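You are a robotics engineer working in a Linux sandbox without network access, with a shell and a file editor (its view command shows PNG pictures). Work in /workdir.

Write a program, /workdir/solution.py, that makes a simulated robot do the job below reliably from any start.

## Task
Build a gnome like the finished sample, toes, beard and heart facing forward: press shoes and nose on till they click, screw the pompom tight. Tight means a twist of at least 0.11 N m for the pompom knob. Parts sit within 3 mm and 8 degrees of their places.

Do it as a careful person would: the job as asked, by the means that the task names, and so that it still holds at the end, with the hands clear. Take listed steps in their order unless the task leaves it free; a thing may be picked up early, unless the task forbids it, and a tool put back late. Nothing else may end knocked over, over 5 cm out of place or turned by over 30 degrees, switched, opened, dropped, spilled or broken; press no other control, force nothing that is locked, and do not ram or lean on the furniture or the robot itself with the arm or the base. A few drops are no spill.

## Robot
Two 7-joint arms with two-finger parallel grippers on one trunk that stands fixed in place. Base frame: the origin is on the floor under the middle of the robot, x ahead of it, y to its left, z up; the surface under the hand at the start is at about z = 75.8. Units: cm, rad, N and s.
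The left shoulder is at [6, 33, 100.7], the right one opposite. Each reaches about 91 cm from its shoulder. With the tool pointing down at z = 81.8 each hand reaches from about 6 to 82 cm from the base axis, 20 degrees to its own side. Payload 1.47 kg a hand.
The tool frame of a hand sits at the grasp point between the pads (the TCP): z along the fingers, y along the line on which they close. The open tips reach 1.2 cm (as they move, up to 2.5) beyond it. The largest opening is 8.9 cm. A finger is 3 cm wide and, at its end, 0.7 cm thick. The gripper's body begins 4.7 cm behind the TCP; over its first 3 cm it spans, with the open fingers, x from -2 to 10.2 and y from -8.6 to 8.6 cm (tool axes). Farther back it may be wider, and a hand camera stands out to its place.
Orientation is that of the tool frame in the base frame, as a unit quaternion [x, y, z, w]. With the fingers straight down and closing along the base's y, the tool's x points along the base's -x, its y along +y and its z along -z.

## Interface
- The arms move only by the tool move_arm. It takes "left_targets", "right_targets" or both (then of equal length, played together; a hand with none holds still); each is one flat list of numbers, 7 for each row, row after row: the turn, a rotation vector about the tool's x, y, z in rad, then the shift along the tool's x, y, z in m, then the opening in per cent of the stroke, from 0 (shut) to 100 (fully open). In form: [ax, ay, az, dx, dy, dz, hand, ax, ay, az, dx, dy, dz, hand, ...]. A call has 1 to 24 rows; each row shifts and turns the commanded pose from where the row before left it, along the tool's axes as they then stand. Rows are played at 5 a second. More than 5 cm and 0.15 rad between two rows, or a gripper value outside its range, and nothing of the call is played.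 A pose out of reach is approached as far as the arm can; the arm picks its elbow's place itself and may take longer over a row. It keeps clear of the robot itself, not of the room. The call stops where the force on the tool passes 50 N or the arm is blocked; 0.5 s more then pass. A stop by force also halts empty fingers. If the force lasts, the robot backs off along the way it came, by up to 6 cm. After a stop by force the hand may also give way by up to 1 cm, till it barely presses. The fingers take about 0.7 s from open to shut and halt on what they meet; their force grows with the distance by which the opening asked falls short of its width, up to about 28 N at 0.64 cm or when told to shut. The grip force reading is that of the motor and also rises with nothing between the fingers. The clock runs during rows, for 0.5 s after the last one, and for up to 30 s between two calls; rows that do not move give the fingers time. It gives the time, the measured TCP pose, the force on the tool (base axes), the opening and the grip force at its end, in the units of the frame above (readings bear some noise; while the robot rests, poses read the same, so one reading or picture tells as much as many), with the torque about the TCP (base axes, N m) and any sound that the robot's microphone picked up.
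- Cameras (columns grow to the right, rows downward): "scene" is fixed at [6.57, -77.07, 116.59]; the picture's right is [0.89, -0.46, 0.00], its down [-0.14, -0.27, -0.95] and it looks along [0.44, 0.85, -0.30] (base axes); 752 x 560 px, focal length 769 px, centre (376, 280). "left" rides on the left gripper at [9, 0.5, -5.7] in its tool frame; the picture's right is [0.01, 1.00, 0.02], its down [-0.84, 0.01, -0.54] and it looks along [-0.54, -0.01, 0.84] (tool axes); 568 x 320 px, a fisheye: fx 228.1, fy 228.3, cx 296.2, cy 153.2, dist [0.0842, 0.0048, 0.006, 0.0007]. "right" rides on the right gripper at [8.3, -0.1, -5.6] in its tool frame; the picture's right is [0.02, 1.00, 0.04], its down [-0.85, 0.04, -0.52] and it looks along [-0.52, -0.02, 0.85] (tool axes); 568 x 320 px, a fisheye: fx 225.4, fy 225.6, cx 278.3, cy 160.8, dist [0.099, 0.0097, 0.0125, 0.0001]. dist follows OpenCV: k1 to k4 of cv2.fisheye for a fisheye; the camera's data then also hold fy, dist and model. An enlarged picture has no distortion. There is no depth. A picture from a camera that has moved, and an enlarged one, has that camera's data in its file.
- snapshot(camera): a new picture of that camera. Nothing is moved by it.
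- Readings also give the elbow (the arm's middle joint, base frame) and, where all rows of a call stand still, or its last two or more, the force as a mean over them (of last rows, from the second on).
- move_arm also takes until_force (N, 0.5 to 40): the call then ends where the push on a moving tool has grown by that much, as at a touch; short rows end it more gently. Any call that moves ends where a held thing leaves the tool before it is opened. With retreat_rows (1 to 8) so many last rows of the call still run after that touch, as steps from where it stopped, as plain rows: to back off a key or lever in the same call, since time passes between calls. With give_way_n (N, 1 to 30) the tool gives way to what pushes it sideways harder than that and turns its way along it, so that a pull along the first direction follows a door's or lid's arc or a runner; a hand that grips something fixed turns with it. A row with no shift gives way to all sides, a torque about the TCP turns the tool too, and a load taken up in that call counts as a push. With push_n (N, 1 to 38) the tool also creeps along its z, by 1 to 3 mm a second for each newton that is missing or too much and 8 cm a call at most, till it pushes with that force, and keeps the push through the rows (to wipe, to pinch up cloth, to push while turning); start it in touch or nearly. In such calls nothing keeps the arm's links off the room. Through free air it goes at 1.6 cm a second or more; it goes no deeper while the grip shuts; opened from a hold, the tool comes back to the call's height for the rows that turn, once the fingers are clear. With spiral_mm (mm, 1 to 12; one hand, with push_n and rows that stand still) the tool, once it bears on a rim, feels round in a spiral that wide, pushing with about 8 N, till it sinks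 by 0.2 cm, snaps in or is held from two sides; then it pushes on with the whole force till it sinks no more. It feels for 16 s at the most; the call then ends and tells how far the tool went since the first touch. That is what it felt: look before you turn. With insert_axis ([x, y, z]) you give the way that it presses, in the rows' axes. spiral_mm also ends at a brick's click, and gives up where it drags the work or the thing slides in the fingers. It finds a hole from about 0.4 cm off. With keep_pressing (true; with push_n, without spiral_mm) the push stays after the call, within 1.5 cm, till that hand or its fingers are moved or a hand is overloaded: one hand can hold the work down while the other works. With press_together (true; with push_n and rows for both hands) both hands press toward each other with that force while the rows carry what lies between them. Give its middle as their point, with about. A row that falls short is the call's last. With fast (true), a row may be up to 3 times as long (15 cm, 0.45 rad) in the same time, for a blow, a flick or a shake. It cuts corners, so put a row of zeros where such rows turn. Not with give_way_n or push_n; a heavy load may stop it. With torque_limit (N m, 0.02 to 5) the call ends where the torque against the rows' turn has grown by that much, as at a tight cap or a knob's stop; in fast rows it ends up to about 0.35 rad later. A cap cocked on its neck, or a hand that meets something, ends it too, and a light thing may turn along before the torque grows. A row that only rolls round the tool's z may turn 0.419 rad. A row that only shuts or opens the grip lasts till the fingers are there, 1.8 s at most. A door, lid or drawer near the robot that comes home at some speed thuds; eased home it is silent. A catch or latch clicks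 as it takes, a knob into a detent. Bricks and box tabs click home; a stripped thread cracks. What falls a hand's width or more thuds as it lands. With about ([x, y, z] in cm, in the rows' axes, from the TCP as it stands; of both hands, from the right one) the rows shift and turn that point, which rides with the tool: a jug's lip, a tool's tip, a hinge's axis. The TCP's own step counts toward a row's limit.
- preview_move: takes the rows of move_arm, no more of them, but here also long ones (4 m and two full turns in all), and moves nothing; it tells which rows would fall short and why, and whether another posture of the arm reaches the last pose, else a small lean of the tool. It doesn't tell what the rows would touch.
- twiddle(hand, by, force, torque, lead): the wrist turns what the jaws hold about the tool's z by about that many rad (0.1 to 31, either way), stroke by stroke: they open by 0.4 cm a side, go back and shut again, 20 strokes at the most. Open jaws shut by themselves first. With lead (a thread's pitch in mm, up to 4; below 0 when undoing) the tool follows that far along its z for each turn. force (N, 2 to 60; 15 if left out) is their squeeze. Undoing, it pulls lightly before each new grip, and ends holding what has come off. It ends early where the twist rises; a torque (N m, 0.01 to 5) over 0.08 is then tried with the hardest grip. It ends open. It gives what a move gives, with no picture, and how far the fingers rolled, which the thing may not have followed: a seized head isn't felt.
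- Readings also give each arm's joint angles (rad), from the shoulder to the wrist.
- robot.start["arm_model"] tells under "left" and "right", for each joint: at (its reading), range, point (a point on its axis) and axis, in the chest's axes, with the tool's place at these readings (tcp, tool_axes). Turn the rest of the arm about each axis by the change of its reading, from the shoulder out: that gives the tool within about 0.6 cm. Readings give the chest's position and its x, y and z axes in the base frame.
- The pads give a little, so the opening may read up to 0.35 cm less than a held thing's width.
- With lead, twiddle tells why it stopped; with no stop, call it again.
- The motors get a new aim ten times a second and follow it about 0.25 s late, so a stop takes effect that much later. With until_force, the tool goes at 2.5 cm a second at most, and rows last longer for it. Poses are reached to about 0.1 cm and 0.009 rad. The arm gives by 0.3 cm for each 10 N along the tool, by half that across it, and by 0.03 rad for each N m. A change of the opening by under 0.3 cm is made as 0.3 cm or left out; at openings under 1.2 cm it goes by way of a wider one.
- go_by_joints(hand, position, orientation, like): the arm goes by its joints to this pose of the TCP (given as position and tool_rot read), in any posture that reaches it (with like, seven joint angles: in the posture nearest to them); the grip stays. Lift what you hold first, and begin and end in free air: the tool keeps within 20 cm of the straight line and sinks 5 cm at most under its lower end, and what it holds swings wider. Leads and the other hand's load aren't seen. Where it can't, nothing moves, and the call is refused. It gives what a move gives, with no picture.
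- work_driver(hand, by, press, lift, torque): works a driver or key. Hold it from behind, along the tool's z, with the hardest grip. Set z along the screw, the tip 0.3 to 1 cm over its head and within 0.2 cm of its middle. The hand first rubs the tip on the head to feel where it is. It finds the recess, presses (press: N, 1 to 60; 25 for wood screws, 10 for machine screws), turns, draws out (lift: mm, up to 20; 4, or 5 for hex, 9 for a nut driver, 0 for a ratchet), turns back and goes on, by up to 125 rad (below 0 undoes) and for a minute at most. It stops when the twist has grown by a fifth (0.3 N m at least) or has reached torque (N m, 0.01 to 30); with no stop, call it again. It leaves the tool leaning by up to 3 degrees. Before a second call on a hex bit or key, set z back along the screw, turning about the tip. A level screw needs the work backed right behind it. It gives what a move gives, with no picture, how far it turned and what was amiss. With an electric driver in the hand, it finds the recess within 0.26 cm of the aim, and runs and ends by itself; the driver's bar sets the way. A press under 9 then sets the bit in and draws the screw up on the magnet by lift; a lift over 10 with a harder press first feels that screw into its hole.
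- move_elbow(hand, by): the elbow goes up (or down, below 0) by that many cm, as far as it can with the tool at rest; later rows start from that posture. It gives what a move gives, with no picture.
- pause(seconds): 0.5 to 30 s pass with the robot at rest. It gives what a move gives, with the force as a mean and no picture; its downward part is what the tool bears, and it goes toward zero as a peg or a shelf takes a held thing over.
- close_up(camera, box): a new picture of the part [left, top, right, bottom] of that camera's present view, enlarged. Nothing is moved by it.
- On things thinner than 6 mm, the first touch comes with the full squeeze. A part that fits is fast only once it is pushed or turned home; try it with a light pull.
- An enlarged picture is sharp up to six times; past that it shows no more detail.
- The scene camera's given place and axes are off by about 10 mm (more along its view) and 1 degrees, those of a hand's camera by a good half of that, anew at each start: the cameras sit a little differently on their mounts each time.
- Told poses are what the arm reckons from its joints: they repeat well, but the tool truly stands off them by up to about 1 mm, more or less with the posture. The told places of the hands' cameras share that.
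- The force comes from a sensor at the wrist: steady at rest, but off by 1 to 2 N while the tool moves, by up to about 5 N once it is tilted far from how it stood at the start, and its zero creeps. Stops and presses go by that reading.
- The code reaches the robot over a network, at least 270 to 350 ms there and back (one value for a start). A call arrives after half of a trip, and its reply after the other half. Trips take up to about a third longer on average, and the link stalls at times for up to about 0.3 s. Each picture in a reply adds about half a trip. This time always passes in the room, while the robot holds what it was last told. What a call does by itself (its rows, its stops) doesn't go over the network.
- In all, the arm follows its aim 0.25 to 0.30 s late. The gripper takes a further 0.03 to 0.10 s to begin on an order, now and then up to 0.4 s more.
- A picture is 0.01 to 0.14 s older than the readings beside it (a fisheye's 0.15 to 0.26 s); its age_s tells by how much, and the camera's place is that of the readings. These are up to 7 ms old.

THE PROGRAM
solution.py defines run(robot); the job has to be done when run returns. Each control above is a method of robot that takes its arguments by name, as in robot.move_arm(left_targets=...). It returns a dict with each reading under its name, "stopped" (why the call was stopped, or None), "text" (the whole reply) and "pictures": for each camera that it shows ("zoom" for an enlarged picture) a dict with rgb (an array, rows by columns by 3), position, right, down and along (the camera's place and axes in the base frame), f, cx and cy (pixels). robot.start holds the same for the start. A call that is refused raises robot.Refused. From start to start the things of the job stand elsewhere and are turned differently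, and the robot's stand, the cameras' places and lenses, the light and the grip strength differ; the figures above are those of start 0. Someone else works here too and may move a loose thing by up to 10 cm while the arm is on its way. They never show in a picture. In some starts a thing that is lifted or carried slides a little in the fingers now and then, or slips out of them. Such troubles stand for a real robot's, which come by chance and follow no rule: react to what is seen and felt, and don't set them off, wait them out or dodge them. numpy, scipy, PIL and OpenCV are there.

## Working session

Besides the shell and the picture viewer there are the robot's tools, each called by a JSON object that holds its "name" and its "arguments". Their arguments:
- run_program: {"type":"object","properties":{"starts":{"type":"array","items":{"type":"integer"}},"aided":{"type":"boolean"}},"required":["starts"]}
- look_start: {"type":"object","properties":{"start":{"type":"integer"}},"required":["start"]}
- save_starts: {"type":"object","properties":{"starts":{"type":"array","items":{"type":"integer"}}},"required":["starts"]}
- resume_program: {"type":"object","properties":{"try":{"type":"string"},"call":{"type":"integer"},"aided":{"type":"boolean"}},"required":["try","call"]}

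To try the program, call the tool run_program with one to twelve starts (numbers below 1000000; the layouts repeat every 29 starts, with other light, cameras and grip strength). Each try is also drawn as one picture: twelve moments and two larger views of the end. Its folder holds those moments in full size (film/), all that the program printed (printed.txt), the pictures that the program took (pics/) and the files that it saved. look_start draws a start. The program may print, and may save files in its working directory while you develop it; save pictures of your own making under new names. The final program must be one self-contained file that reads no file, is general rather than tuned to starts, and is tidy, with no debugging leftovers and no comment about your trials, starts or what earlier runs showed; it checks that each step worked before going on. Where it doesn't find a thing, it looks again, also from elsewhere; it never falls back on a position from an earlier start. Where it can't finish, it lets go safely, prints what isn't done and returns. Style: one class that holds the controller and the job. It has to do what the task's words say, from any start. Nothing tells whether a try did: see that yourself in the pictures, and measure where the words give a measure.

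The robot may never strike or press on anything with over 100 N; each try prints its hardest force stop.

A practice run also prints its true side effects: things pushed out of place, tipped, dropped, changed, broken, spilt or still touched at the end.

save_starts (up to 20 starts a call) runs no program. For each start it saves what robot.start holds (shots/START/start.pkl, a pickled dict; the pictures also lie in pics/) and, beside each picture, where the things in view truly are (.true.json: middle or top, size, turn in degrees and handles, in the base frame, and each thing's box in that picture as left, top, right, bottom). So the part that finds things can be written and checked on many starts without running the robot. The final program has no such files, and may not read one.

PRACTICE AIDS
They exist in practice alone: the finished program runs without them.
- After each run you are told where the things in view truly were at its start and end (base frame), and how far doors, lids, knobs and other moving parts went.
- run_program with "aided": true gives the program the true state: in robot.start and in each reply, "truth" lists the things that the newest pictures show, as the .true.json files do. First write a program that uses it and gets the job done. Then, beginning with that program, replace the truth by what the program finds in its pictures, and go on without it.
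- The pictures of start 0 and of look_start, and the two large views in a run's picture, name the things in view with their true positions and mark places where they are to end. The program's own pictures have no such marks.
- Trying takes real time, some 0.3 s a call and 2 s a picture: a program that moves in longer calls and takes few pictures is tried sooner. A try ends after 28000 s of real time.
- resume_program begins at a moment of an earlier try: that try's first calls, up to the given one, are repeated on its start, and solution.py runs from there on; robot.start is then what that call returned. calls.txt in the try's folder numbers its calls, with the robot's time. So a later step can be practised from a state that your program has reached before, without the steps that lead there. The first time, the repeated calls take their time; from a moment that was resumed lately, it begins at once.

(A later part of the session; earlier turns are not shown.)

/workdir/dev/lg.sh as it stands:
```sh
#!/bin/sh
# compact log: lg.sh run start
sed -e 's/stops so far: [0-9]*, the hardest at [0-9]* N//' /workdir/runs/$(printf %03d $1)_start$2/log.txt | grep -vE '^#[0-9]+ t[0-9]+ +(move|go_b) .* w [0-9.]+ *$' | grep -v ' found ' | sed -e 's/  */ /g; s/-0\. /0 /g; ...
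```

```bash
cd /workdir/dev && for s in 342 305 307 310; do echo == $s; ./lg.sh 31 $s | grep -E -A3 'shoulder' | grep -E 'shoulder|feed|left|snap' | cut -c1-200; done; sed -n 1,60p vis.py
```

```text
== 342
#121 t226 shoulder r [48.43 3.56 81.63] F [0.1, -0.3, -0.3] tw 0.02 w 2.31
#126 t231 move r [48.41 3.54 81.51] F [-3.1, -2.6, 17.1] tw 0.03 w 2.31 heard: snap
#126 t231 feed 0.01:3 0.02:9 0.02:13 0.03:17 0.12:17 h -0.03
#192 t330 shoulder l [52.44 3.11 81.79] F [0.5, -0.1, -0.3] tw 0.01 w 2.24
#196 t334 move l [52.41 3.12 81.65] F [-3.2, 2.4, 16.3] tw 0.01 w 2.24 heard: snap
#196 t334 feed 0.02:5 0.03:9 0.04:15 0.14:17 h 0.01
#340 t571 shoulder r [45.8 -13.97 85.25] F [1.8, -2.7, 5.0] tw 0.01 w 1.47
#344 t576 move r [45.76 -13.97 85.06] F [4.3, -6.2, 19.1] tw -0.00 w 1.52 heard: snap
#344 t576 feed 0.02:5 0.04:8 0.09:12 0.19:14 h -0.10
== 305
#154 t259 shoulder l [60.32 3.52 82.57] F [0.7, 0.5, 0.6] tw -0.01 w 2.28
#160 t265 move l [60.31 3.53 82.43] F [-3.4, 2.9, 22.9] tw 0.05 w 2.28 heard: snap
#160 t265 feed 0.00:3 0.01:8 0.02:12 0.02:16 0.03:19 0.14:22 h -0.04
#233 t378 shoulder l [62.53 0.18 82.65] F [0.9, 0.3, 0.5] tw 0.01 w 2.23
#239 t384 move l [62.49 0.2 82.52] F [-2.2, 2.4, 21.1] tw 0.03 w 2.28 heard: snap
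#239 t384 feed 0.02:5 0.02:8 0.03:11 0.03:15 0.04:19 0.13:21 h -0.08
#391 t627 shoulder l [57.24 -14.92 86.16] F [0.7, -0.1, 2.1] tw 0.01 w 1.68
#394 t630 move l [57.57 -15.2 86.05] F [-2.9, 2.1, 10.6] tw 0.01 w 1.79 heard: snap
#394 t630 feed 0.02:4 0.13:7 0.27:9 h -0.02
== 307
#119 t222 shoulder r [48.06 -6.59 82.41] F [0.1, -0.2, 0.2] tw -0.01 w 2.29
#122 t225 move r [48.04 -6.57 82.28] F [-1.9, -2.0, 11.9] tw 0.00 w 2.29 heard: snap
#122 t225 feed 0.02:5 0.03:11 0.13:12 h -0.03
#191 t330 shoulder r [49.76 -2.9 82.48] F [0.2, 0.0, 0.1] tw -0.03 w 2.29
#196 t336 move r [49.75 -2.89 82.34] F [-4.8, -3.4, 21.3] tw 0.00 w 2.29 heard: snap
#196 t336 feed 0.02:5 0.02:9 0.03:12 0.04:18 0.14:21 h -0.05
#351 t604 shoulder l [43.85 -29.15 85.97] F [-0.4, 2.2, 1.7] tw 0.04 w 1.47
#356 t609 move l [43.89 -29.95 86.01] F [-2.6, 7.8, 15.9] tw 0.07 w 1.52 heard: snap
#356 t609 feed 0.02:5 0.04:7 0.11:11 0.19:14 0.32:15 h -0.14
== 310
#122 t226 shoulder r [50.87 1.94 82.61] F [0.5, -0.8, 3.6] tw 0.00 w 1.95
#128 t233 move r [50.9 1.94 82.33] F [-2.8, -4.1, 23.4] tw -0.01 w 2.21 heard: snap
#128 t233 feed 0.17:2 0.17:7 0.18:11 0.18:14 0.20:17 0.28:20 h -0.07
#129 t235 move r [50.86 1.89 82.36] F [0.2, -0.4, -0.6] tw -0.00 w 2.24 stopped in row 2 (right hand): the held thing left the tool; the commanded pose is now the measure
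Piece = namedtuple("Piece", "points planes centre radius")

def convex(*clouds):
    points = np.vstack(clouds)
    centre = (points.min(0) + points.max(0)) / 2
    return Piece(points, np.unique(ConvexHull(points).equations.round(4), axis=0), centre, np.linalg.norm(points - centre, axis=1).max())

def moved(piece, pose):
    return Piece(carry(pose, piece.points), piece.planes @ inverse(pose), carry(pose, piece.centre), piece.radius)

def lathe(*profile, at=np.eye(4), sides=36):
    """Points on a solid turned about z; the profile lists (radius, height)."""
    rings = np.vstack([np.linspace(a, b, 2 + int(np.hypot(*np.subtract(b, a)) / 0.8))[:-1] for a, b in zip(profile, profile[1:])] + [profile[-1]])
    angles = np.linspace(0, 2 * np.pi, sides, endpoint=False)
    return carry(at, np.stack(np.broadcast_arrays(rings[:, :1] * np.cos(angles), rings[:, :1] * np.sin(angles), rings[:, 1:]), -1).reshape(-1, 3))

def turned(*profile, **options):
    return convex(lathe(*profile, **options))

def disc(radius, height, **options):
    return turned((radius, height - 0.005), (radius, height + 0.005), **options)

def bead(radius, middle):
    angles = np.linspace(np.arccos(middle / radius), np.pi - 0.05, 14)
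    return turned(*zip(radius * np.sin(angles), middle - radius * np.cos(angles)))

def block(centre, half):
    return convex(np.array(list(np.ndindex(2, 2, 2))) * 2 * np.asarray(half) - half + centre)

def strand(degrees):
    length = 4.35 - 2.75 * abs(degrees) / 60
    rings = [(2.85, 0.35, 0.2), (3.35, -0.6, 0.42), (3.4, -0.55 * length, 0.4), (3.25, -length, 0.08)]
    return convex(*[lathe((size, z), at=frame(rotation=yawed(degrees)) @ frame((out, 0, 0)), sides=8) for out, z, size in rings])

def lobe(side):
    edge = [(0, 8.25), (1.15, 9.5), (1.62, 10), (1.92, 10.5), (2, 10.9), (1.85, 11.4), (1.5, 11.75), (1.05, 11.87), (0.5, 11.7), (0.2, 11.4), (-0.1, 10.85), (-0.1, 8.5)]
    return convex([(x, side * y, z) for x in (-0.6, 0.6) for y, z in edge])

ALONG_X = turn([0, np.pi / 2, 0])
PEGS = {"shoe1": frame((4.6, 2.0, 2.2)), "shoe2": frame((4.6, -2.0, 2.2))}
SOCKET = frame((1.02, 5.6, 0))
TOE = frame((1.49, 0, 0))
SHAPES = {
    "base": [turned((0.395, 2.2), (0.395, 20.2)), turned((0.37, 20.2), (0.39, 21.25), (0.3, 21.4)), disc(0.31, 2.2, at=SOCKET),
             *[turned((0.3, 0), (0.3, 0.72), (0.18, 0.9), at=peg) for peg in PEGS.values()]],
    "shoe": [turned((1.16, 0), (1.25, 0.2), (1.25, 1.1), (1.09, 1.6), (0.69, 1.95), (0.02, 2.1)),
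             turned((0.9, 0), (1.04, 0.19), (1.05, 0.8), (0.8, 1.3), at=TOE), disc(0.8, 1.3, at=TOE), disc(0.32, 0)],
    "nose": [bead(1.095, 0.9), disc(0.32, 0)],
    "pompom": [bead(1.495, 1.3), disc(0.43, 0)],
    "body": [turned((2.4, 0), (2.7, 0.5), (2.8, 2), (2.8, 4.5), (2.68, 5.95), (2.35, 6.6)), disc(2.35, 6.6), disc(0.46, 6.6), disc(2.4, 0), disc(0.46, 0)],
    "hat": [turned((2.8, 0), (2.9, 0.1), (2.9, 1.45)), turned((2.88, 1.45), (0.95, 8.6), (0.8, 8.8)), disc(0.8, 8.8), disc(0.46, 8.8)],
    "beard": [turned((2.6, 0), (2.8, 0.2), (2.8, 2.4), (2.6, 2.6)), disc(0.46, 2.6), disc(0.46, 0),
              turned((0.3, 3.1), (0.3, 3.72), (0.18, 3.9), at=frame((0, 0, 1.4), ALONG_X)),
              turned((0.63, 2.7), (0.63, 3.1), at=frame((0, 0, 1.4), ALONG_X)), *map(strand, range(-60, 61, 12))],
    "heart": [turned((0.2, 0), (0.3, 0.15), (0.3, 8.5)), lobe(-1), lobe(1)],
    "stand": [turned((0.95, -6.8), (0.95, -0.05)), turned((0.35, 0), (0.35, 1.4))],
}
SEATS = {**PEGS, "body": frame((0, 0, 2.2)), "nose": frame((3.1, 0, 1.4), ALONG_X), "beard": frame((0, 0, 8.8)),
         "heart": SOCKET @ frame((0, 0, 0.65)), "hat": frame((0, 0, 11.4)), "pompom": frame((0, 0, 20.2))}
ENTRIES = {"shoe": 0.9, "nose": 0.9, "heart": 1.55, **{name: 21.4 - SEATS[name][2, 3] for name in ("body", "beard", "hat", "pompom")}}
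```

```bash
cd /workdir/dev && cat core.py && sed -n 60,200p vis.py
```

```text
"""Builds the gnome: finds the parts with the hand cameras, fits them one by one and checks each."""
from collections import Counter, namedtuple
from contextlib import suppress
from functools import lru_cache
from itertools import chain, product

import cv2
import numpy as np
from scipy import ndimage
from scipy.sparse import coo_matrix
from scipy.sparse.csgraph import connected_components
from scipy.spatial import ConvexHull, cKDTree
from scipy.spatial.transform import Rotation

HANDS = ("left", "right")
OTHER = {"left": "right", "right": "left"}
UP = np.array([0.0, 0.0, 1.0])
rad = np.radians

def unit(v):
    v = np.asarray(v, float)
    return v / np.maximum(np.linalg.norm(v, axis=-1, keepdims=True), 1e-12)

def turn(vector):
    return Rotation.from_rotvec(vector).as_matrix()

def turn_of(matrix):
    return Rotation.from_matrix(matrix).as_rotvec()

def frame(position=(0, 0, 0), rotation=np.eye(3)):
    pose = np.eye(4)
    pose[:3, :3], pose[:3, 3] = rotation, position
    return pose

def shifted(pose, shift):
    return frame(shift) @ pose

def carry(pose, points):
    return np.asarray(points, float) @ pose[:3, :3].T + pose[:3, 3]

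inverse = np.linalg.inv

def yawed(degrees):
    return turn([0, 0, rad(degrees)])

def yaw_of(pose):
    return np.degrees(np.arctan2(pose[1, 0], pose[0, 0]))

def pointing(heading, tilt=0.0, roll=0.0):
    return yawed(heading) @ turn([rad(roll), 0, 0]) @ turn([0, -rad(tilt), 0]) @ np.diag([-1.0, 1.0, -1.0])

def cross(a, b):
    return a[..., [1, 2, 0]] * b[..., [2, 0, 1]] - a[..., [2, 0, 1]] * b[..., [1, 2, 0]]

Arm = namedtuple("Arm", "at low high points axes tool side")

def read_arm(start, hand):
    model, chest = start["arm_model"][hand], np.array(start["chest position"])
    limits = np.array(model["range"])
    axes = Rotation.from_matrix(np.array(model["tool_axes"]).T).as_matrix()
    return Arm(np.array(model["at"]), limits[:, 0], limits[:, 1], model["point"] + chest, unit(model["axis"]),
               frame(model["tcp"] + chest, axes), 1 if hand == "left" else -1)

def forward(arm, joints):
    joints = np.atleast_2d(joints)
    count = len(joints)
    rotation, shift = np.tile(np.eye(3), (count, 1, 1)), np.zeros((count, 3))
    points, axes = np.empty((count, 7, 3)), np.empty((count, 7, 3))
    for j in range(7):
        points[:, j], axes[:, j] = rotation @ arm.points[j] + shift, rotation @ arm.axes[j]
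        skew, angle = np.cross(np.eye(3), arm.axes[j]), (joints[:, j] - arm.at[j])[:, None, None]
        rotation = rotation @ (np.eye(3) + np.sin(angle) * skew + (1 - np.cos(angle)) * (skew @ skew))
        shift = points[:, j] - rotation @ arm.points[j]
    tool = np.tile(np.eye(4), (count, 1, 1))
    tool[:, :3, :3], tool[:, :3, 3] = rotation @ arm.tool[:3, :3], rotation @ arm.tool[:3, 3] + shift
    return tool, points, axes

def solve_joints(arm, goals, joints, steps=30, relax=0.0):
    joints = np.array(joints, float)
    for step in range(steps + 1):
        tool, points, axes = forward(arm, joints)
        error = np.hstack([(goals[:, :3, 3] - tool[:, :3, 3]) / 30,
                           turn_of(goals[:, :3, :3] @ tool[:, :3, :3].transpose(0, 2, 1))])
        miss = np.linalg.norm(error, axis=1)
        if step == steps:
            return joints, miss < 0.002
        jacobian = np.concatenate([cross(axes, tool[:, None, :3, 3] - points) / 30, axes], 2).transpose(0, 2, 1)
        drift = np.zeros_like(joints)
        if step < steps - 6:
            drift = relax * (np.maximum(arm.low + 0.5 - joints, 0) - np.maximum(joints - arm.high + 0.5, 0))
            drift[:, 2] -= 0.5 * relax * joints[:, 2]
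            drift[:, 4] -= 0.1 * relax * joints[:, 4]
        gram = jacobian @ jacobian.transpose(0, 2, 1) + (0.0005 + 0.05 * miss)[:, None, None] * np.eye(6)
        wanted = error[..., None] - jacobian @ drift[..., None]
        change = drift + (jacobian.transpose(0, 2, 1) @ np.linalg.solve(gram, wanted))[..., 0]
        change /= np.maximum(np.abs(change).max(1, keepdims=True) / 0.5, 1)
        joints = np.clip(joints + change, arm.low + 0.02, arm.high - 0.02)

def comfort(arm, joints):
    """How far a posture is from joint limits and from the stretched arm, in rad."""
    return np.minimum(np.minimum(joints - arm.low, arm.high - joints).min(-1), joints[..., 3] - 0.4)

def posture_for(arm, goals):
    """Elbow-up joint angles for each tool pose, and whether they reach it."""
    wrist = goals[:, :3, 3] - 24.7 * goals[:, :3, 2] - arm.points[0]
    joints = np.tile([0.0, 0.0, 0.0, 1.7, 0.0, 1.2, 0.0], (len(goals), 1))
    joints[:, 0] = -arm.side * np.arctan2(wrist[:, 1], wrist[:, 0])
    twist = forward(arm, joints)[0][:, :3, :3].transpose(0, 2, 1) @ goals[:, :3, :3]
    joints[:, 6] = -arm.side * np.arctan2(twist[:, 1, 0] - twist[:, 0, 1], twist[:, 0, 0] + twist[:, 1, 1])
    endless = arm._replace(low=np.r_[arm.low[:6], -99], high=np.r_[arm.high[:6], 99])
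    joints = solve_joints(endless, goals, joints, 14, 0.5)[0]
    joints[:, 6] = (joints[:, 6] + np.pi) % (2 * np.pi) - np.pi
    return solve_joints(arm, goals, joints, 22, 0.6)

def fingertip(opening):
    """How far the fingertips reach beyond the TCP at this opening."""
    return np.sqrt(5.5 ** 2 - (opening / 2 - 0.894) ** 2) - 3.0

def hand_boxes(opening):
    """The hand as rounded boxes in the tool frame: centre, half sizes, radius."""
    tip, y = fingertip(opening), opening / 2
    boxes = [(0, 0, -7, 1.4, 4.4, 1.5, 0.8), (0, 0, -10.5, 1.9, 4.2, 1.5, 1), (0, 0, -14, 1.7, 3, 1.5, 2),
             (-4.4, 0, -10, 1.25, 1.4, 2, 0), (9.2, 0, -8.2, 0.2, 0.4, 0.2, 1.6), (6, 0, -10.7, 2, 0.3, 1, 0.5)]
    for side in (-1, 1):
        boxes += [(0, side * (y + 0.33), tip - 1.9, 1.5, 0.33, 1.9, 0), (0, side * (y + 0.9), tip - 2.9, 0.85, 0.4, 2, 0),
                  (0, side * (y + 1), tip - 5.2, 0.7, 0.2, 0.6, 0.7), (0, side * (4.2 + 0.62 * y), -5.4 - 0.4 * y, 0.1, 0.8, 0.8, 0.8)]
    return np.array(boxes)

def arm_balls(tool, points, axes, side):
    """The arm's links as balls (x, y, z, radius), the wrist's first."""
    flange = [tool[:, :3, 3] - back * tool[:, :3, 2] for back in (17.5, 21, 24.7, 27)]
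    centres = flange + [(flange[2] + points[:, 5]) / 2] + [points[:, 5] + side * k * axes[:, 4] for k in range(0, 31, 5)]
    centres += [points[:, 3], (points[:, 3] + points[:, 1]) / 2, points[:, 1], points[:, 1] - 11 * UP, points[:, 1] - 22 * UP]
    radii = [4.6, 4.3, 4.3, 4.3, 5.5] + [6] * 7 + [8] * 5
    return np.concatenate([np.stack(centres, 1), np.tile(radii, (len(tool), 1))[..., None]], 2)

def ball_gap(first, second):
    """The least gap between each set of balls in `first` and the balls in `second`."""
    gap = np.linalg.norm(first[:, :, None, :3] - second[..., None, :, :3], axis=-1)
    return (gap - first[:, :, None, 3] - second[..., None, :, 3]).min((1, 2), initial=99)

View = namedtuple("View", "rgb pose f centre covers", defaults=[()])

def project(view, points):
    local = (np.asarray(points, float) - view.pose[:3, 3]) @ view.pose[:3, :3]
    return local[..., :2] / np.maximum(local[..., 2:], 1e-3) * view.f + view.centre

def rays(view, pixels):
    flat = (np.asarray(pixels, float) - view.centre) / view.f
    return unit(np.concatenate([flat, np.ones(flat.shape[:-1] + (1,))], -1) @ view.pose[:3, :3].T)

def told_pose(picture):
    axes = np.array([picture["right"], picture["down"], picture["along"]]).T
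    return frame(picture["position"], Rotation.from_matrix(axes).as_matrix())

def nudge(values):
    return frame(values[3:6], turn(values[:3]))

def meet(origins, directions, track, count):
    """The point nearest to each bundle of rays."""
    across = np.eye(3) - directions[:, :, None] * directions[:, None, :]
    lhs, rhs = np.tile(1e-9 * np.eye(3), (count, 1, 1)), np.zeros((count, 3, 1))
    np.add.at(lhs, track, across)
    np.add.at(rhs, track, across @ origins[..., None])
    return np.linalg.solve(lhs, rhs)[..., 0]

def feature_tracks(views, table):
    sift = cv2.SIFT_create(1200, contrastThreshold=0.02, enable_precise_upscale=True)
    found = []
    for view in views:
        keys, codes = sift.detectAndCompute(cv2.cvtColor(view.rgb, cv2.COLOR_RGB2GRAY), None)
        found.append((np.array([k.pt for k in keys]).reshape(-1, 2), codes))
    first = np.cumsum([0] + [len(pixels) for pixels, _ in found])
    owner = np.repeat(np.arange(len(views)), np.diff(first))
    pixels = np.vstack([pixels for pixels, _ in found])
    sight = np.vstack([rays(view, pixels) for view, (pixels, _) in zip(views, found)])
    origin = np.array([view.pose[:3, 3] for view in views])[owner]
    reach = (table - origin[:, 2]) / np.minimum(sight[:, 2], -1e-3)
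    ground = origin + reach[:, None] * sight
    links = []
    for i in range(len(views)):
        for j in range(i):
            if min(len(found[i][0]), len(found[j][0])) < 2:
                continue
            pairs = cv2.BFMatcher().knnMatch(found[i][1], found[j][1], k=2)
            links += [(first[i] + a.queryIdx, first[j] + a.trainIdx) for a, b in pairs if a.distance < 0.75 * b.distance]
    links = np.array(links).reshape(-1, 2)
    links = links[(np.linalg.norm(ground[links[:, 0]] - ground[links[:, 1]], axis=1) < 4) & (reach[links].max(1) < 90)]
    graph = coo_matrix((np.ones(len(links)), links.T), shape=(len(owner),) * 2)
    label = connected_components(graph, directed=False)[1]
    size = np.bincount(label)
    distinct = np.bincount(np.unique(label * len(views) + owner) // len(views))
    keep = ((size >= 2) & (size == distinct))[label]
    return owner[keep], pixels[keep], np.unique(label[keep], return_inverse=True)[1]

def calibrate(views, table):
    owner, pixels, track = feature_tracks(views, table)
    count = track.max() + 1
    focal, centre = np.array([v.f for v in views])[owner], np.array([v.centre for v in views])[owner]
    local = unit(np.c_[(pixels - centre) / focal[:, None], np.ones(len(owner))])
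    spread = np.r_[[0.01] * 3, 0.4, 0.4, 1.0, np.tile([0.0007] * 3 + [0.04] * 3, len(views))]
    def misses(x):
        change = (x * spread).reshape(-1, 6)
        poses = np.array([v.pose @ nudge(change[0]) @ nudge(c) for v, c in zip(views, change[1:])])[owner]
        sight = (poses[:, :3, :3] @ local[..., None])[..., 0]
        points = meet(poses[:, :3, 3], sight, track, count)
        return (unit(points[track] - poses[:, :3, 3]) - sight) * focal[:, None], points
    x = np.zeros(len(spread))
    for scale in (8, 4, 2, 1, 0.6, 0.5, 0.5):
        miss = misses(x)[0]
        worst = np.zeros(count)
        np.maximum.at(worst, track, np.linalg.norm(miss, axis=1))
        weight = (1 / (1 + (worst / scale) ** 2) / max(scale, 0.5))[track, None]
        slope = np.array([((misses(x + 1e-3 * e)[0] - miss) * weight).ravel() / 1e-3 for e in np.eye(len(x))])
        x -= np.linalg.solve(slope @ slope.T + np.eye(len(x)), slope @ (miss * weight).ravel() + x)
    return nudge(x[:6] * spread[:6]), misses(x)[1][worst < 1]

ENTRIES = {"shoe": 0.9, "nose": 0.9, "heart": 1.55, **{name: 21.4 - SEATS[name][2, 3] for name in ("body", "beard", "hat", "pompom")}}
SYMMETRY = {"base": 1, "sample": 1, "shoe": 1, "beard": 1, "heart": 2, "body": 24, "hat": 24, "nose": 24, "pompom": 24}
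SHAPES["sample"] = [moved(piece, SEATS[name]) for name in ("hat", "pompom", "heart") for piece in SHAPES[name]]

def outline(view, points, spacing):
    """Points along the silhouette of a convex cloud, and their outward normals."""
    eye = view.pose[:3, 3]
    points = points[(points - eye) @ view.pose[:3, 2] > 3]
    if len(points) < 4:
        return np.zeros((0, 3)), np.zeros((0, 3))
    corners = points[cv2.convexHull(project(view, points).astype(np.float32), returnPoints=False)[:, 0]]
    edges = np.roll(corners, -1, 0) - corners
    normals = cross(edges, unit(corners - eye))
    gone = np.r_[0, np.cumsum(np.linalg.norm(normals, axis=1))]
    place = np.interp(np.arange(spacing / 2, gone[-1], spacing), gone, np.arange(len(gone)))
    edge = place.astype(int)
    return corners[edge] + (place - edge)[:, None] * edges[edge], unit(normals[edge])

def hidden(eye, points, pieces, slack=0.3):
    """Whether any of the pieces stands between the eye and each point, or holds the point."""
    sight, covered = points - eye, np.zeros(len(points), bool)
    distance = np.linalg.norm(sight, axis=1)
    for piece in pieces:
        offset = piece.centre - eye
        near = ~covered & (offset @ offset - (sight @ offset / distance) ** 2 < piece.radius ** 2)
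        if near.any():
            rate, room = sight[near] @ piece.planes[:, :3].T, -(piece.planes[:, :3] @ eye + piece.planes[:, 3])
            share = room / np.where(np.abs(rate) < 1e-9, 1e-9, rate)
            enter, leave = np.where(rate < 0, share, 0).max(1), np.where(rate >= 0, share, np.inf).min(1)
            covered[near] = (enter < leave) & (enter < 1 - slack / distance[near]) | ((rate - room).max(1) < -0.03)
    return covered

def inside(view, pixels, border=3):
    return ((pixels > border) & (pixels < np.array(view.rgb.shape[1::-1]) - 1 - border)).all(-1)

def seen_outline(view, pieces, spacing=0.08):
    """The visible outline of the pieces: points and normals."""
    eye, found = view.pose[:3, 3], []
    for piece in pieces:
        points, normals = outline(view, piece.points, spacing)
        keep = inside(view, project(view, points))
        for margin in (-0.06, 0.06):
            keep[keep] = ~hidden(eye, (points + margin * normals)[keep], [other for other in pieces if other is not piece] + list(view.covers))
        found.append(np.hstack([points, normals])[keep])
    return np.hsplit(np.vstack(found), 2)

def sample(image, pixels):
    pixels = pixels.astype(np.float32)
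    return cv2.remap(image, pixels[..., 0], pixels[..., 1], cv2.INTER_LINEAR, borderMode=cv2.BORDER_REPLICATE)

def edge_strength(view, points, normals, reach):
    """How strong an edge runs along the outline at each of 41 steps across it, from -reach to reach."""
    if not len(points):
        return np.zeros((0, 41))
    along = cross(normals, unit(points - view.pose[:3, 3]))
    lines = points[:, None] + np.linspace(-1.05, 1.05, 43)[:, None] * reach * normals[:, None]
    image = cv2.GaussianBlur(view.rgb.astype(np.float32), (0, 0), 0.8)
    colours = np.array([sample(image, project(view, lines + side * along[:, None])) for side in (-0.03, 0, 0.03)])
    across = np.linalg.norm((colours[:, :, 2:] - colours[:, :, :-2]).mean(0), axis=2)
    askew = np.linalg.norm(colours[2, :, 1:-1] - colours[0, :, 1:-1], axis=2) * min(reach / 0.6, 1)
    pixels = view.f * reach / 10 / np.linalg.norm(points - view.pose[:3, 3], axis=1, keepdims=True)
    return np.sqrt(np.maximum(across ** 2 - 5 * askew ** 2, 0)) / np.minimum(pixels / 0.6, 1)

Fit = namedtuple("Fit", "pose swell support length")

def fit_pose(shape, pose, views, spread, about=None, swell=0.0, debug=None):
    """Fits a part's outline to the edges in the views.

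    `spread` is the prior uncertainty of the turn (3) and shift (3) in the frame `about`, and of the outline's swell."""
    about = pose if about is None else about
    spread, x, chance = np.array(spread, float), np.zeros(7), np.random.default_rng(0)
    def placed(x):
        return about @ nudge(x * spread) @ inverse(about) @ pose
    reach = np.clip(2.5 * max(spread[3:6].max(), 2 * spread[:3].max()), 0.3, 2.0)
    for reach in [*np.geomspace(reach, 0.25, 3), 0.2, 0.2, 0.2]:
        slopes, strengths, keep = [], [], []
        for view in views:
            points, normals = seen_outline(view, [moved(piece, placed(x)) for piece in shape])
            points = points + (swell + x[6] * spread[6]) * normals
            strengths.append(edge_strength(view, points, normals, reach))
            lever, push = points - carry(about, (x * spread)[3:6]), normals @ about[:3, :3]
            slopes.append(np.c_[cross(lever @ about[:3, :3], push), push, np.ones(len(points))] * spread)
            keep.append((points, normals))
        if sum(map(len, slopes)) < 10:
            return Fit(pose, swell, 0.0, 0.0)
        slope, strength = np.vstack(slopes), np.vstack(strengths)
        rows, steps = np.arange(len(slope)), np.linspace(-reach, reach, 41)
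        if reach > 0.21:
            merit = strength / (strength + 15)
            merit = cv2.GaussianBlur(merit - merit.mean(1, keepdims=True), (5, 1), 1.0)
            middle, scatter = np.zeros(7), np.linalg.inv(np.eye(7) + slope.T @ slope / len(slope) / (reach / 3) ** 2)
            for _ in range(5):
                tries = np.vstack([middle, chance.multivariate_normal(middle, scatter, 300)])
                columns = np.clip(np.rint(20 + tries @ slope.T * 20 / reach), 0, 40).astype(int)
                best = tries[np.argsort(0.3 * ((x + tries) ** 2).sum(1) - merit[rows, columns].sum(1))[:20]]
                middle, scatter = best[:8].mean(0), np.cov(best.T) + 0.1 * scatter
            x = x + middle
            continue
        peaks = np.pad((strength[:, 1:-1] >= strength[:, :-2]) & (strength[:, 1:-1] > strength[:, 2:]), ((0, 0), (1, 1)))
        peak = np.clip((peaks * strength / (strength + 15) * np.exp(-0.5 * (steps / 0.08) ** 2)).argmax(1), 1, 39)
        before, top, after = (strength[rows, peak + k] for k in (-1, 0, 1))
        offset = steps[peak] + reach / 20 * np.clip(0.5 * (after - before) / np.maximum(2 * top - before - after, 1e-6), -0.5, 0.5)
        change = np.zeros(7)
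        for _ in range(4):
            miss = offset - slope @ change
            weight = 150 * top ** 2 / (top ** 2 + 5 ** 2) / (1 + (miss / 0.04) ** 2) ** 2
            change = np.linalg.solve(slope.T * weight @ slope + np.eye(7), slope.T @ (weight * offset) - x)
        x = x + change
    good = (np.abs(miss) < 0.06) & (top > 4)
    if debug is not None: debug.update(keep=keep, miss=miss, top=top, good=good, x=x, sd=np.sqrt(np.diag(np.linalg.inv(slope.T * weight @ slope + np.eye(7))))*spread)
    return Fit(placed(x), swell + x[6] * spread[6], good.mean(), 0.08 * len(good))

def hand_blockers(tool, opening):
    """The hand as pieces that may hide something: six of its body, then those of its fingers."""
    return [moved(block(box[:3], box[3:6] + box[6] + 0.08), tool) for box in hand_boxes(opening)]

def ball_blocker(ball):
    return turned(*ball[3] * np.array([(0.4, -0.9), (0.9, -0.4), (0.9, 0.4), (0.4, 0.9)]), at=frame(ball[:3]), sides=8)
```

```bash
cd /workdir/dev && cat det.py; cat ed.py; cat t_dev.py; cat mock.py; grep -n "debug\|keep" ld.py
```

```text
CELL = 0.4
GRID = np.stack(np.meshgrid(np.arange(15, 100, CELL), np.arange(-62, 70, CELL), indexing="ij"), -1)
Look = namedtuple("Look", "mark merit patches")
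LOOKS = {
    "base": Look((0, 0, 2.2), 0.12, [(6.5, 7.3, 9.5, 0.95, 0.03, -0.17)]),
    "sample": Look((0, 0, 2.2), 0.08, [(6.5, 7.3, 9.5, 0.7, 0.1, -0.1)]),
    "hat": Look((0, 0, 2.0), 0.17, [(2.5, 3.2, 4.4, 0.8, 0.48, 0.15)]),
    "body": Look((0, 0, 5.5), 0.11, [(2.6, 3.1, 4.4, 0.7, 0.0, 0.0)]),
    "beard": Look((0, 0, 2.6), 0.08, [(0.2, 0.9, 2.5, -1.0, 0.1, -0.1), (2.6, 3.1, 4.4, 0.5, -0.08, 0.06)]),
    "heart": Look((0, 0, 10.4), 0.22, [(1.3, 2.1, 3.0, 0.9, 1.05, 0.25)]),
    "pompom": Look((0, 0, 1.3), 0.25, [(1.3, 1.7, 2.7, 0.95, -0.03, -0.02)]),
    "nose": Look((0, 0, 0.9), 0.25, [(0.9, 1.3, 2.3, 0.95, 0.08, -0.15)]),
    "shoe": Look((0.6, 0, 1.0), 0.14, [(1.2, 1.9, 2.9, 0.4, 0.32, -0.22)]),
}
RESTS = {"beard": [frame((0, 0, 6.8))], "heart": LYING["heart"]}

def paint(image, view, pieces, value, border):
    for piece in pieces:
        ahead = piece.points[(piece.points - view.pose[:3, 3]) @ view.pose[:3, 2] > 1]
        if len(ahead):
            hull = cv2.convexHull(np.rint(np.clip(project(view, ahead), -9999, 9999)).astype(np.int32))
            cv2.fillConvexPoly(image, hull, value)
            cv2.polylines(image, [hull], True, value, border)
    return image

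def tones(view):
    """Brightness, redness and blueness on a log scale; NaN where the view is covered."""
    red, green, blue = cv2.split(np.log(cv2.GaussianBlur(view.rgb.astype(np.float32), (0, 0), 1.5) + 8))
    return paint(cv2.merge([np.maximum(red, 4), red - green, blue - green]), view, view.covers, [np.nan] * 3, 5)

def layer(views, images, height, grid=GRID):
    """What each image shows at the grid's points at that height; NaN where it does not see them."""
    points = np.dstack([grid, np.full(grid.shape[:2], height)])
    return np.array([cv2.remap(image, np.clip(project(view, points), -9, 9999).astype(np.float32), None, cv2.INTER_NEAREST, borderValue=[np.nan] * 3)
                     for view, image in zip(views, images)])

def blobs(views, patches, height):
    """The places where the views agree on such patches at that height, with their scores, the likeliest first."""
    stack = layer(views, map(tones, views), height)
    count = np.isfinite(stack).sum(0)
    seen = (count >= 2).astype(np.float32)
    agreed = np.nan_to_num(np.take_along_axis(np.sort(stack, 0), np.maximum(count - 1, 0)[None] // 2, 0)[0])
    score = seen[..., 0] * np.minimum(count[..., 0] / 4, 1) ** 0.3
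    for inner, gap, outer, *contrast in patches:
        reach = int(outer / CELL)
        distance = CELL * np.hypot(*np.mgrid[-reach:reach + 1, -reach:reach + 1])
        means, scatter = [], 0
        for kernel, weight in (distance <= inner, 0.5), ((distance >= gap) & (distance <= outer), 2):
            share, first, second = (cv2.filter2D(seen * agreed ** power, -1, kernel / kernel.sum()) for power in range(3))
            means.append(first / np.maximum(share, 0.01))
            scatter = scatter + weight * np.abs(second / np.maximum(share, 0.01) - means[-1] ** 2) @ [1, 3, 3] + (1 - share[..., 0]) ** 3
        found, wanted = (means[0] - means[1]) * [1, 2, 2], np.array(contrast) * [1, 2, 2]
        match = found @ wanted / (wanted @ wanted)
        stray = ((found - match[..., None] * wanted) ** 2).sum(-1)
        score = score * (np.tanh(np.maximum(match, 0)) / np.sqrt(1 + 6 * (scatter + stray) / (wanted @ wanted))) ** (1 / len(patches))
    peaks = (score == ndimage.maximum_filter(score, 2 * reach + 1)) & (score > 0.18)
    return sorted(zip(score[peaks], np.c_[GRID[peaks], np.full(peaks.sum(), height)]), key=lambda peak: -peak[0])

def evidence(views, shape, pose, reach=0.3):
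    """How much of the outline lies on edges where the pose is best shifted over the table within that reach; and that pose."""
    shifts = np.array([(x, y, 0) for x, y in product(np.linspace(-0.7, 0.7, 15) * reach, repeat=2)])
    pieces, scores = [moved(piece, pose) for piece in shape], np.zeros(len(shifts))
    for view in views:
        points, normals = seen_outline(view, pieces, 0.12)
        strength = ndimage.maximum_filter1d(edge_strength(view, points, normals, reach), 1 + 2 * round(3 / reach))
        columns = np.rint(20 + shifts @ normals.T * 20 / reach).astype(int)
        scores += (strength / (strength + 20) - 0.3)[np.arange(len(points)), columns].sum(1)
    return scores.max(), shifted(pose, shifts[scores.argmax()])

def likeliest(views, shape, poses, reach=0.3):
    return [pose for _, pose in sorted((evidence(views, shape, pose, reach) for pose in poses), key=lambda entry: -entry[0])]

def facing(views, point):
    """The views that show the point, the closest first."""
    seeing = [view for view in views if inside(view, project(view, point), 30) and not hidden(view.pose[:3, 3], point[None], view.covers)[0]]
    return sorted(seeing, key=lambda view: np.linalg.norm(view.pose[:3, 3] - point) / view.f)

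def recognise(views, name, shape, rest, point):
    """The fit of the part in that resting pose with its mark at the point, turned as suits the views best."""
    views = facing(views, point)[:5]
    pose = shifted(rest, point - carry(rest, LOOKS[kind(name)].mark))
    if len(views) < 2:
        return Fit(pose, 0, 0, 0)
    turning = SYMMETRY[kind(name)] < 3 or abs(rest[2, 2]) < 0.99
    if turning:
        pose = likeliest(views[:4], shape, [frame(point, yawed(yaw)) @ shifted(pose, -point) for yaw in range(0, 360, 6)], 0.9)[0]
    return fit_pose(shape, pose, views, [0.001, 0.001, 0.1 if turning else 0.001, 0.35, 0.35, 0.1, 0.01], frame(point))

def recognise_lying(views, name, shape, point):
    """The best fit of a part near the point among all the ways in which it can lie."""
    poses, middle = [], MIDDLES[name]
    for rest in LYING[name]:
        step = 360 if SYMMETRY[name] > 2 and abs(rest[2, 2]) > 0.999 else 5 if name == "heart" else 12
        poses += [frame(point, yawed(yaw)) @ shifted(rest, -carry(rest, middle) * [1, 1, 0]) for yaw in range(0, 360, step)]
    rough = likeliest(views, shape, poses, 3.0)[0]
    poses = likeliest(views, shape, [shifted(pose, (carry(rough, middle) - point) * [1, 1, 0]) for pose in poses], 0.9)
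    plain = [pose for pose in poses if abs(pose[2, 2]) > 0.999]
    fits = [fit_pose(shape, pose, views, [0.1] * 3 + [0.2] * 3 + [0.01], frame(carry(pose, middle))) for pose in poses[:8]]
    fits += [fit_pose(shape, pose, views, [0.01, 0.01, 0.1] + [0.2] * 3 + [0.01], frame(carry(pose, middle))) for pose in plain[:2]]
    return max(fits, key=lambda fit: fit.length * (fit.support - 0.6 + 0.01 * (fit.pose[2, 2] > 0.999)))

def carve(views, known, table, bench):
    """Points in the low things that lie about besides the known pieces: what most views show warmer or brighter than the bench."""
    grid, heights, masks = GRID[::2, ::2], table + np.arange(1, 5.6, 0.75), []
    for view in views:
        image = tones(view)
        bare = layer([view], [image], table, bench[None])[0, 0]
        bare = bare[np.isfinite(bare[:, 0])]
        bright, red, blue = cv2.split(image - np.median(bare, 0) if len(bare) > 10 else image * np.nan)
        mask = ((red - blue > 0.2) | (red > 0.25) | (bright > 0.6) & (blue < 0.13)) & (image[..., 0] > 4.1)
        masks.append(paint(np.where(np.isnan(bright), bright, mask), view, known, 0.4, 9))
    stack = np.array([layer(views, masks, height, grid) for height in heights])
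    count = np.isfinite(stack).sum(1)
    level, *cell = np.nonzero(np.minimum.accumulate((count >= 2) & (np.nansum(stack, 1) > 0.7 * count)))
    return np.c_[grid[tuple(cell)], heights[level]]

def mat_edge(view, table):
    """How far ahead the blue cutting mat begins; the parts lie in front of it."""
    bright, red, blue = np.moveaxis(layer([view], [tones(view)], table)[0], -1, 0)
    lane = np.isfinite(bright) & (np.abs(GRID[..., 1] - view.pose[1, 3]) < 12)
    bluish = lane & (bright > 4) & (blue > np.nanpercentile(blue, 30) + 0.12)
    rows = ndimage.uniform_filter1d(bluish.sum(1) / np.maximum(lane.sum(1), 1), 9) > 0.3
    return GRID[rows, 0, 0].min(initial=85)

def sub(f,a,b,n=1):
    s=open(f).read(); assert s.count(a)>=1,(f,a); assert n!=1 or s.count(a)==1,(f,a,s.count(a)); open(f,'w').write(s.replace(a,b))
def between(f,a,b,new):
    s=open(f).read(); i=s.index(a); j=s.index(b,i) if b else len(s); open(f,'w').write(s[:i]+new+s[j:])
import sys; sys.argv=['x']; __name__='m'
exec(open('mock.py').read())
class MD(Mock,Dev):
    def call(s,c,**a):
        s.robot.st['text']='x'; return super().call(c,**a)
c=MD(Robot(2)); c.s=2; c.build(); c.save(); os.remove('data.pkl'); os.remove('log.txt')
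import sys,os; sys.path.insert(0,'/workdir')
exec(compile(''.join(open(f'/workdir/dev/{f}.py').read() for f in 'core vis geo det job aid'.split()),'/workdir/solution.py','exec'))
os.chdir('/workdir')
from lib_truth import things,start
class Robot:
    class Refused(Exception): pass
    def __init__(s,n):
        s.start=start(n); s.st=dict(s.start,left_grasp_force=25,right_grasp_force=25); s.arm={h:read_arm(s.start,h) for h in HANDS}; s.cmd={}; s.stop={h:0 for h in HANDS}; s.n=0
        for h in HANDS: s.put(h,forward(s.arm[h],np.array(s.st[h+'_joint angles']))[0][0],s.st[h+'_joint angles'])
    def put(s,h,pose,like):
        s.cmd[h]=pose; q=solve_joints(s.arm[h],pose[None],[like],8)[0][0]; p=forward(s.arm[h],q)[0][0]
        s.st={**s.st,h+'_joint angles':q,h+'_position':p[:3,3],h+'_tool_rot':Rotation.from_matrix(p[:3,:3]).as_quat(),'stopped':None}
        return s.st
    def go_by_joints(s,hand,position,like,orientation): s.n+=1; return s.put(hand,frame(position,Rotation.from_quat(orientation).as_matrix()),like)
    def move_arm(s,**a):
        h='left' if 'left_targets' in a else 'right'; s.n+=1
        for r in np.reshape(a[h+'_targets'],(-1,7)):
            s.cmd[h]=s.cmd[h]@frame(r[3:6]*100,turn(r[:3]))
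            if abs(r[2])>.1: s.put(h,s.cmd[h],s.st[h+'_joint angles'])
        s.put(h,s.cmd[h],s.st[h+'_joint angles']); s.st[h+'_grip_width']=max(r[6]*FULL/100,s.stop[h])
        if 'torque_limit' in a:
            s.turns=getattr(s,'turns',0)+1
            if s.turns>1: s.st['stopped']='torque'; s.st[h+'_ft_torque']=np.array([0,0,.3])
        return s.st
class Mock(GnomeBuilder):
    o=''
    def survey(c):
        P=truth_poses(things(c.s)); z=c.table=c.floor=P['base'][2,3]; cl=[]
        for h in HANDS: c.park(h)
        for n,p in P.items():
            if kind(n) in SHAPES and n in c.missing(): c.attach(n,None,p)
        if 'sign' in P: cl+=[carry(P['sign'],skin([block((0,0,2),np.array((1.1,4.5,2)))]))]
        if 'stand' in P: cl+=[carry(P['stand'],skin([block((0,0,.7),np.array((4,6.5,.7)))]))]
        c.clutter=np.vstack(cl); c.bench=ConvexHull([c.pose(n)[:2,3] for n in c.others('sample','stand',*c.missing())]).equations; c.attach('stand',None,P['beard'])
        c.done|=set(c.missing())-{'sample'}
        if os.environ.get('TOUR'):
            c.floor=z+25
            for h in HANDS: c.edge[h]=np.clip(P['beard'][0,3]+8,52,80); c.fix[h]=np.eye(4); c.tour(h,0)
            c.floor=z
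    def look(c,*a): return View(0,np.eye(4),0,0)
    def watch(c,h,n,p,hd,*a):
        super().watch(h,n,p,hd,*a); e=p.mean(0)-(c.tool(h)@c.mount[h])[:3,3]
        if os.environ.get('W'): c.o+=' (%d %d)'%(min(abs((np.degrees(np.arctan2(e[1],e[0]))-w+180)%360-180) for w in hd),-np.degrees(np.arcsin(unit(e)[2])))
    def picture(c,*a): pass
    def refine(c,name,*a,**k): return Fit(c.pose(name),0,1,9)
    def grasp(c,name,take):
        c.robot.stop[take.hand]=take.grasp.width; c.o+=' %s:%s%.1f'%(name[:3],take.hand[0],take.cost); super().grasp(name,take)
    def lay_back(c,hold): c.down=1; super().lay_back(hold); c.down=0
    def bring(c,name,give): super().bring(name,give); c.o+='>%.1f'%give.cost
    def release(c,name,parent,way): h=c.parent[name]; super().release(name,parent,way); c.robot.stop[h]=0
    def steady(c,h,**k): r=super().steady(h,**k); c.o+=' steady' if r else ' UNSTEADY'; return r
    def set_down(c,name,takes): c.o+=' ['; c.down=1; super().set_down(name,takes); c.down=0; c.o+=']'
    down=0
    def clear_to(c,h,g): r=super().clear_to(h,g); c.o+='' if r else "'"; return r
    def feed(c,h,goal,limit,step=.2):
        ax=unit((goal-c.aim[h])[:3,3]); d=np.linalg.norm((goal-c.aim[h])[:3,3])
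        d=d-.6 if c.down else min(d,c.height(c.load(h)[0])) if c.load(h) else .6
        c.move(h,shifted(c.aim[h],d*ax)); c.clicks+=limit==36; return limit
if __name__=='__main__':
  for s in map(int,sys.argv[1:]):
    c=Mock(Robot(s)); c.s=s; t=time.time(); print=lambda *a:setattr(c,'o',c.o+' <%s>'%a)
    c.build()
    if os.environ.get('REDO'): c.o+=' REDO'; c.done-={'beard'}; c.build(); c.done-={'heart'}; c.build()
    sys.stdout.write(f'{s}{c.o} {c.robot.n} calls {time.time()-t:.0f}s\n'.replace(' <the gnome is built>',''))
82:    for v,(P,N) in zip(views,dbg['keep']):
```

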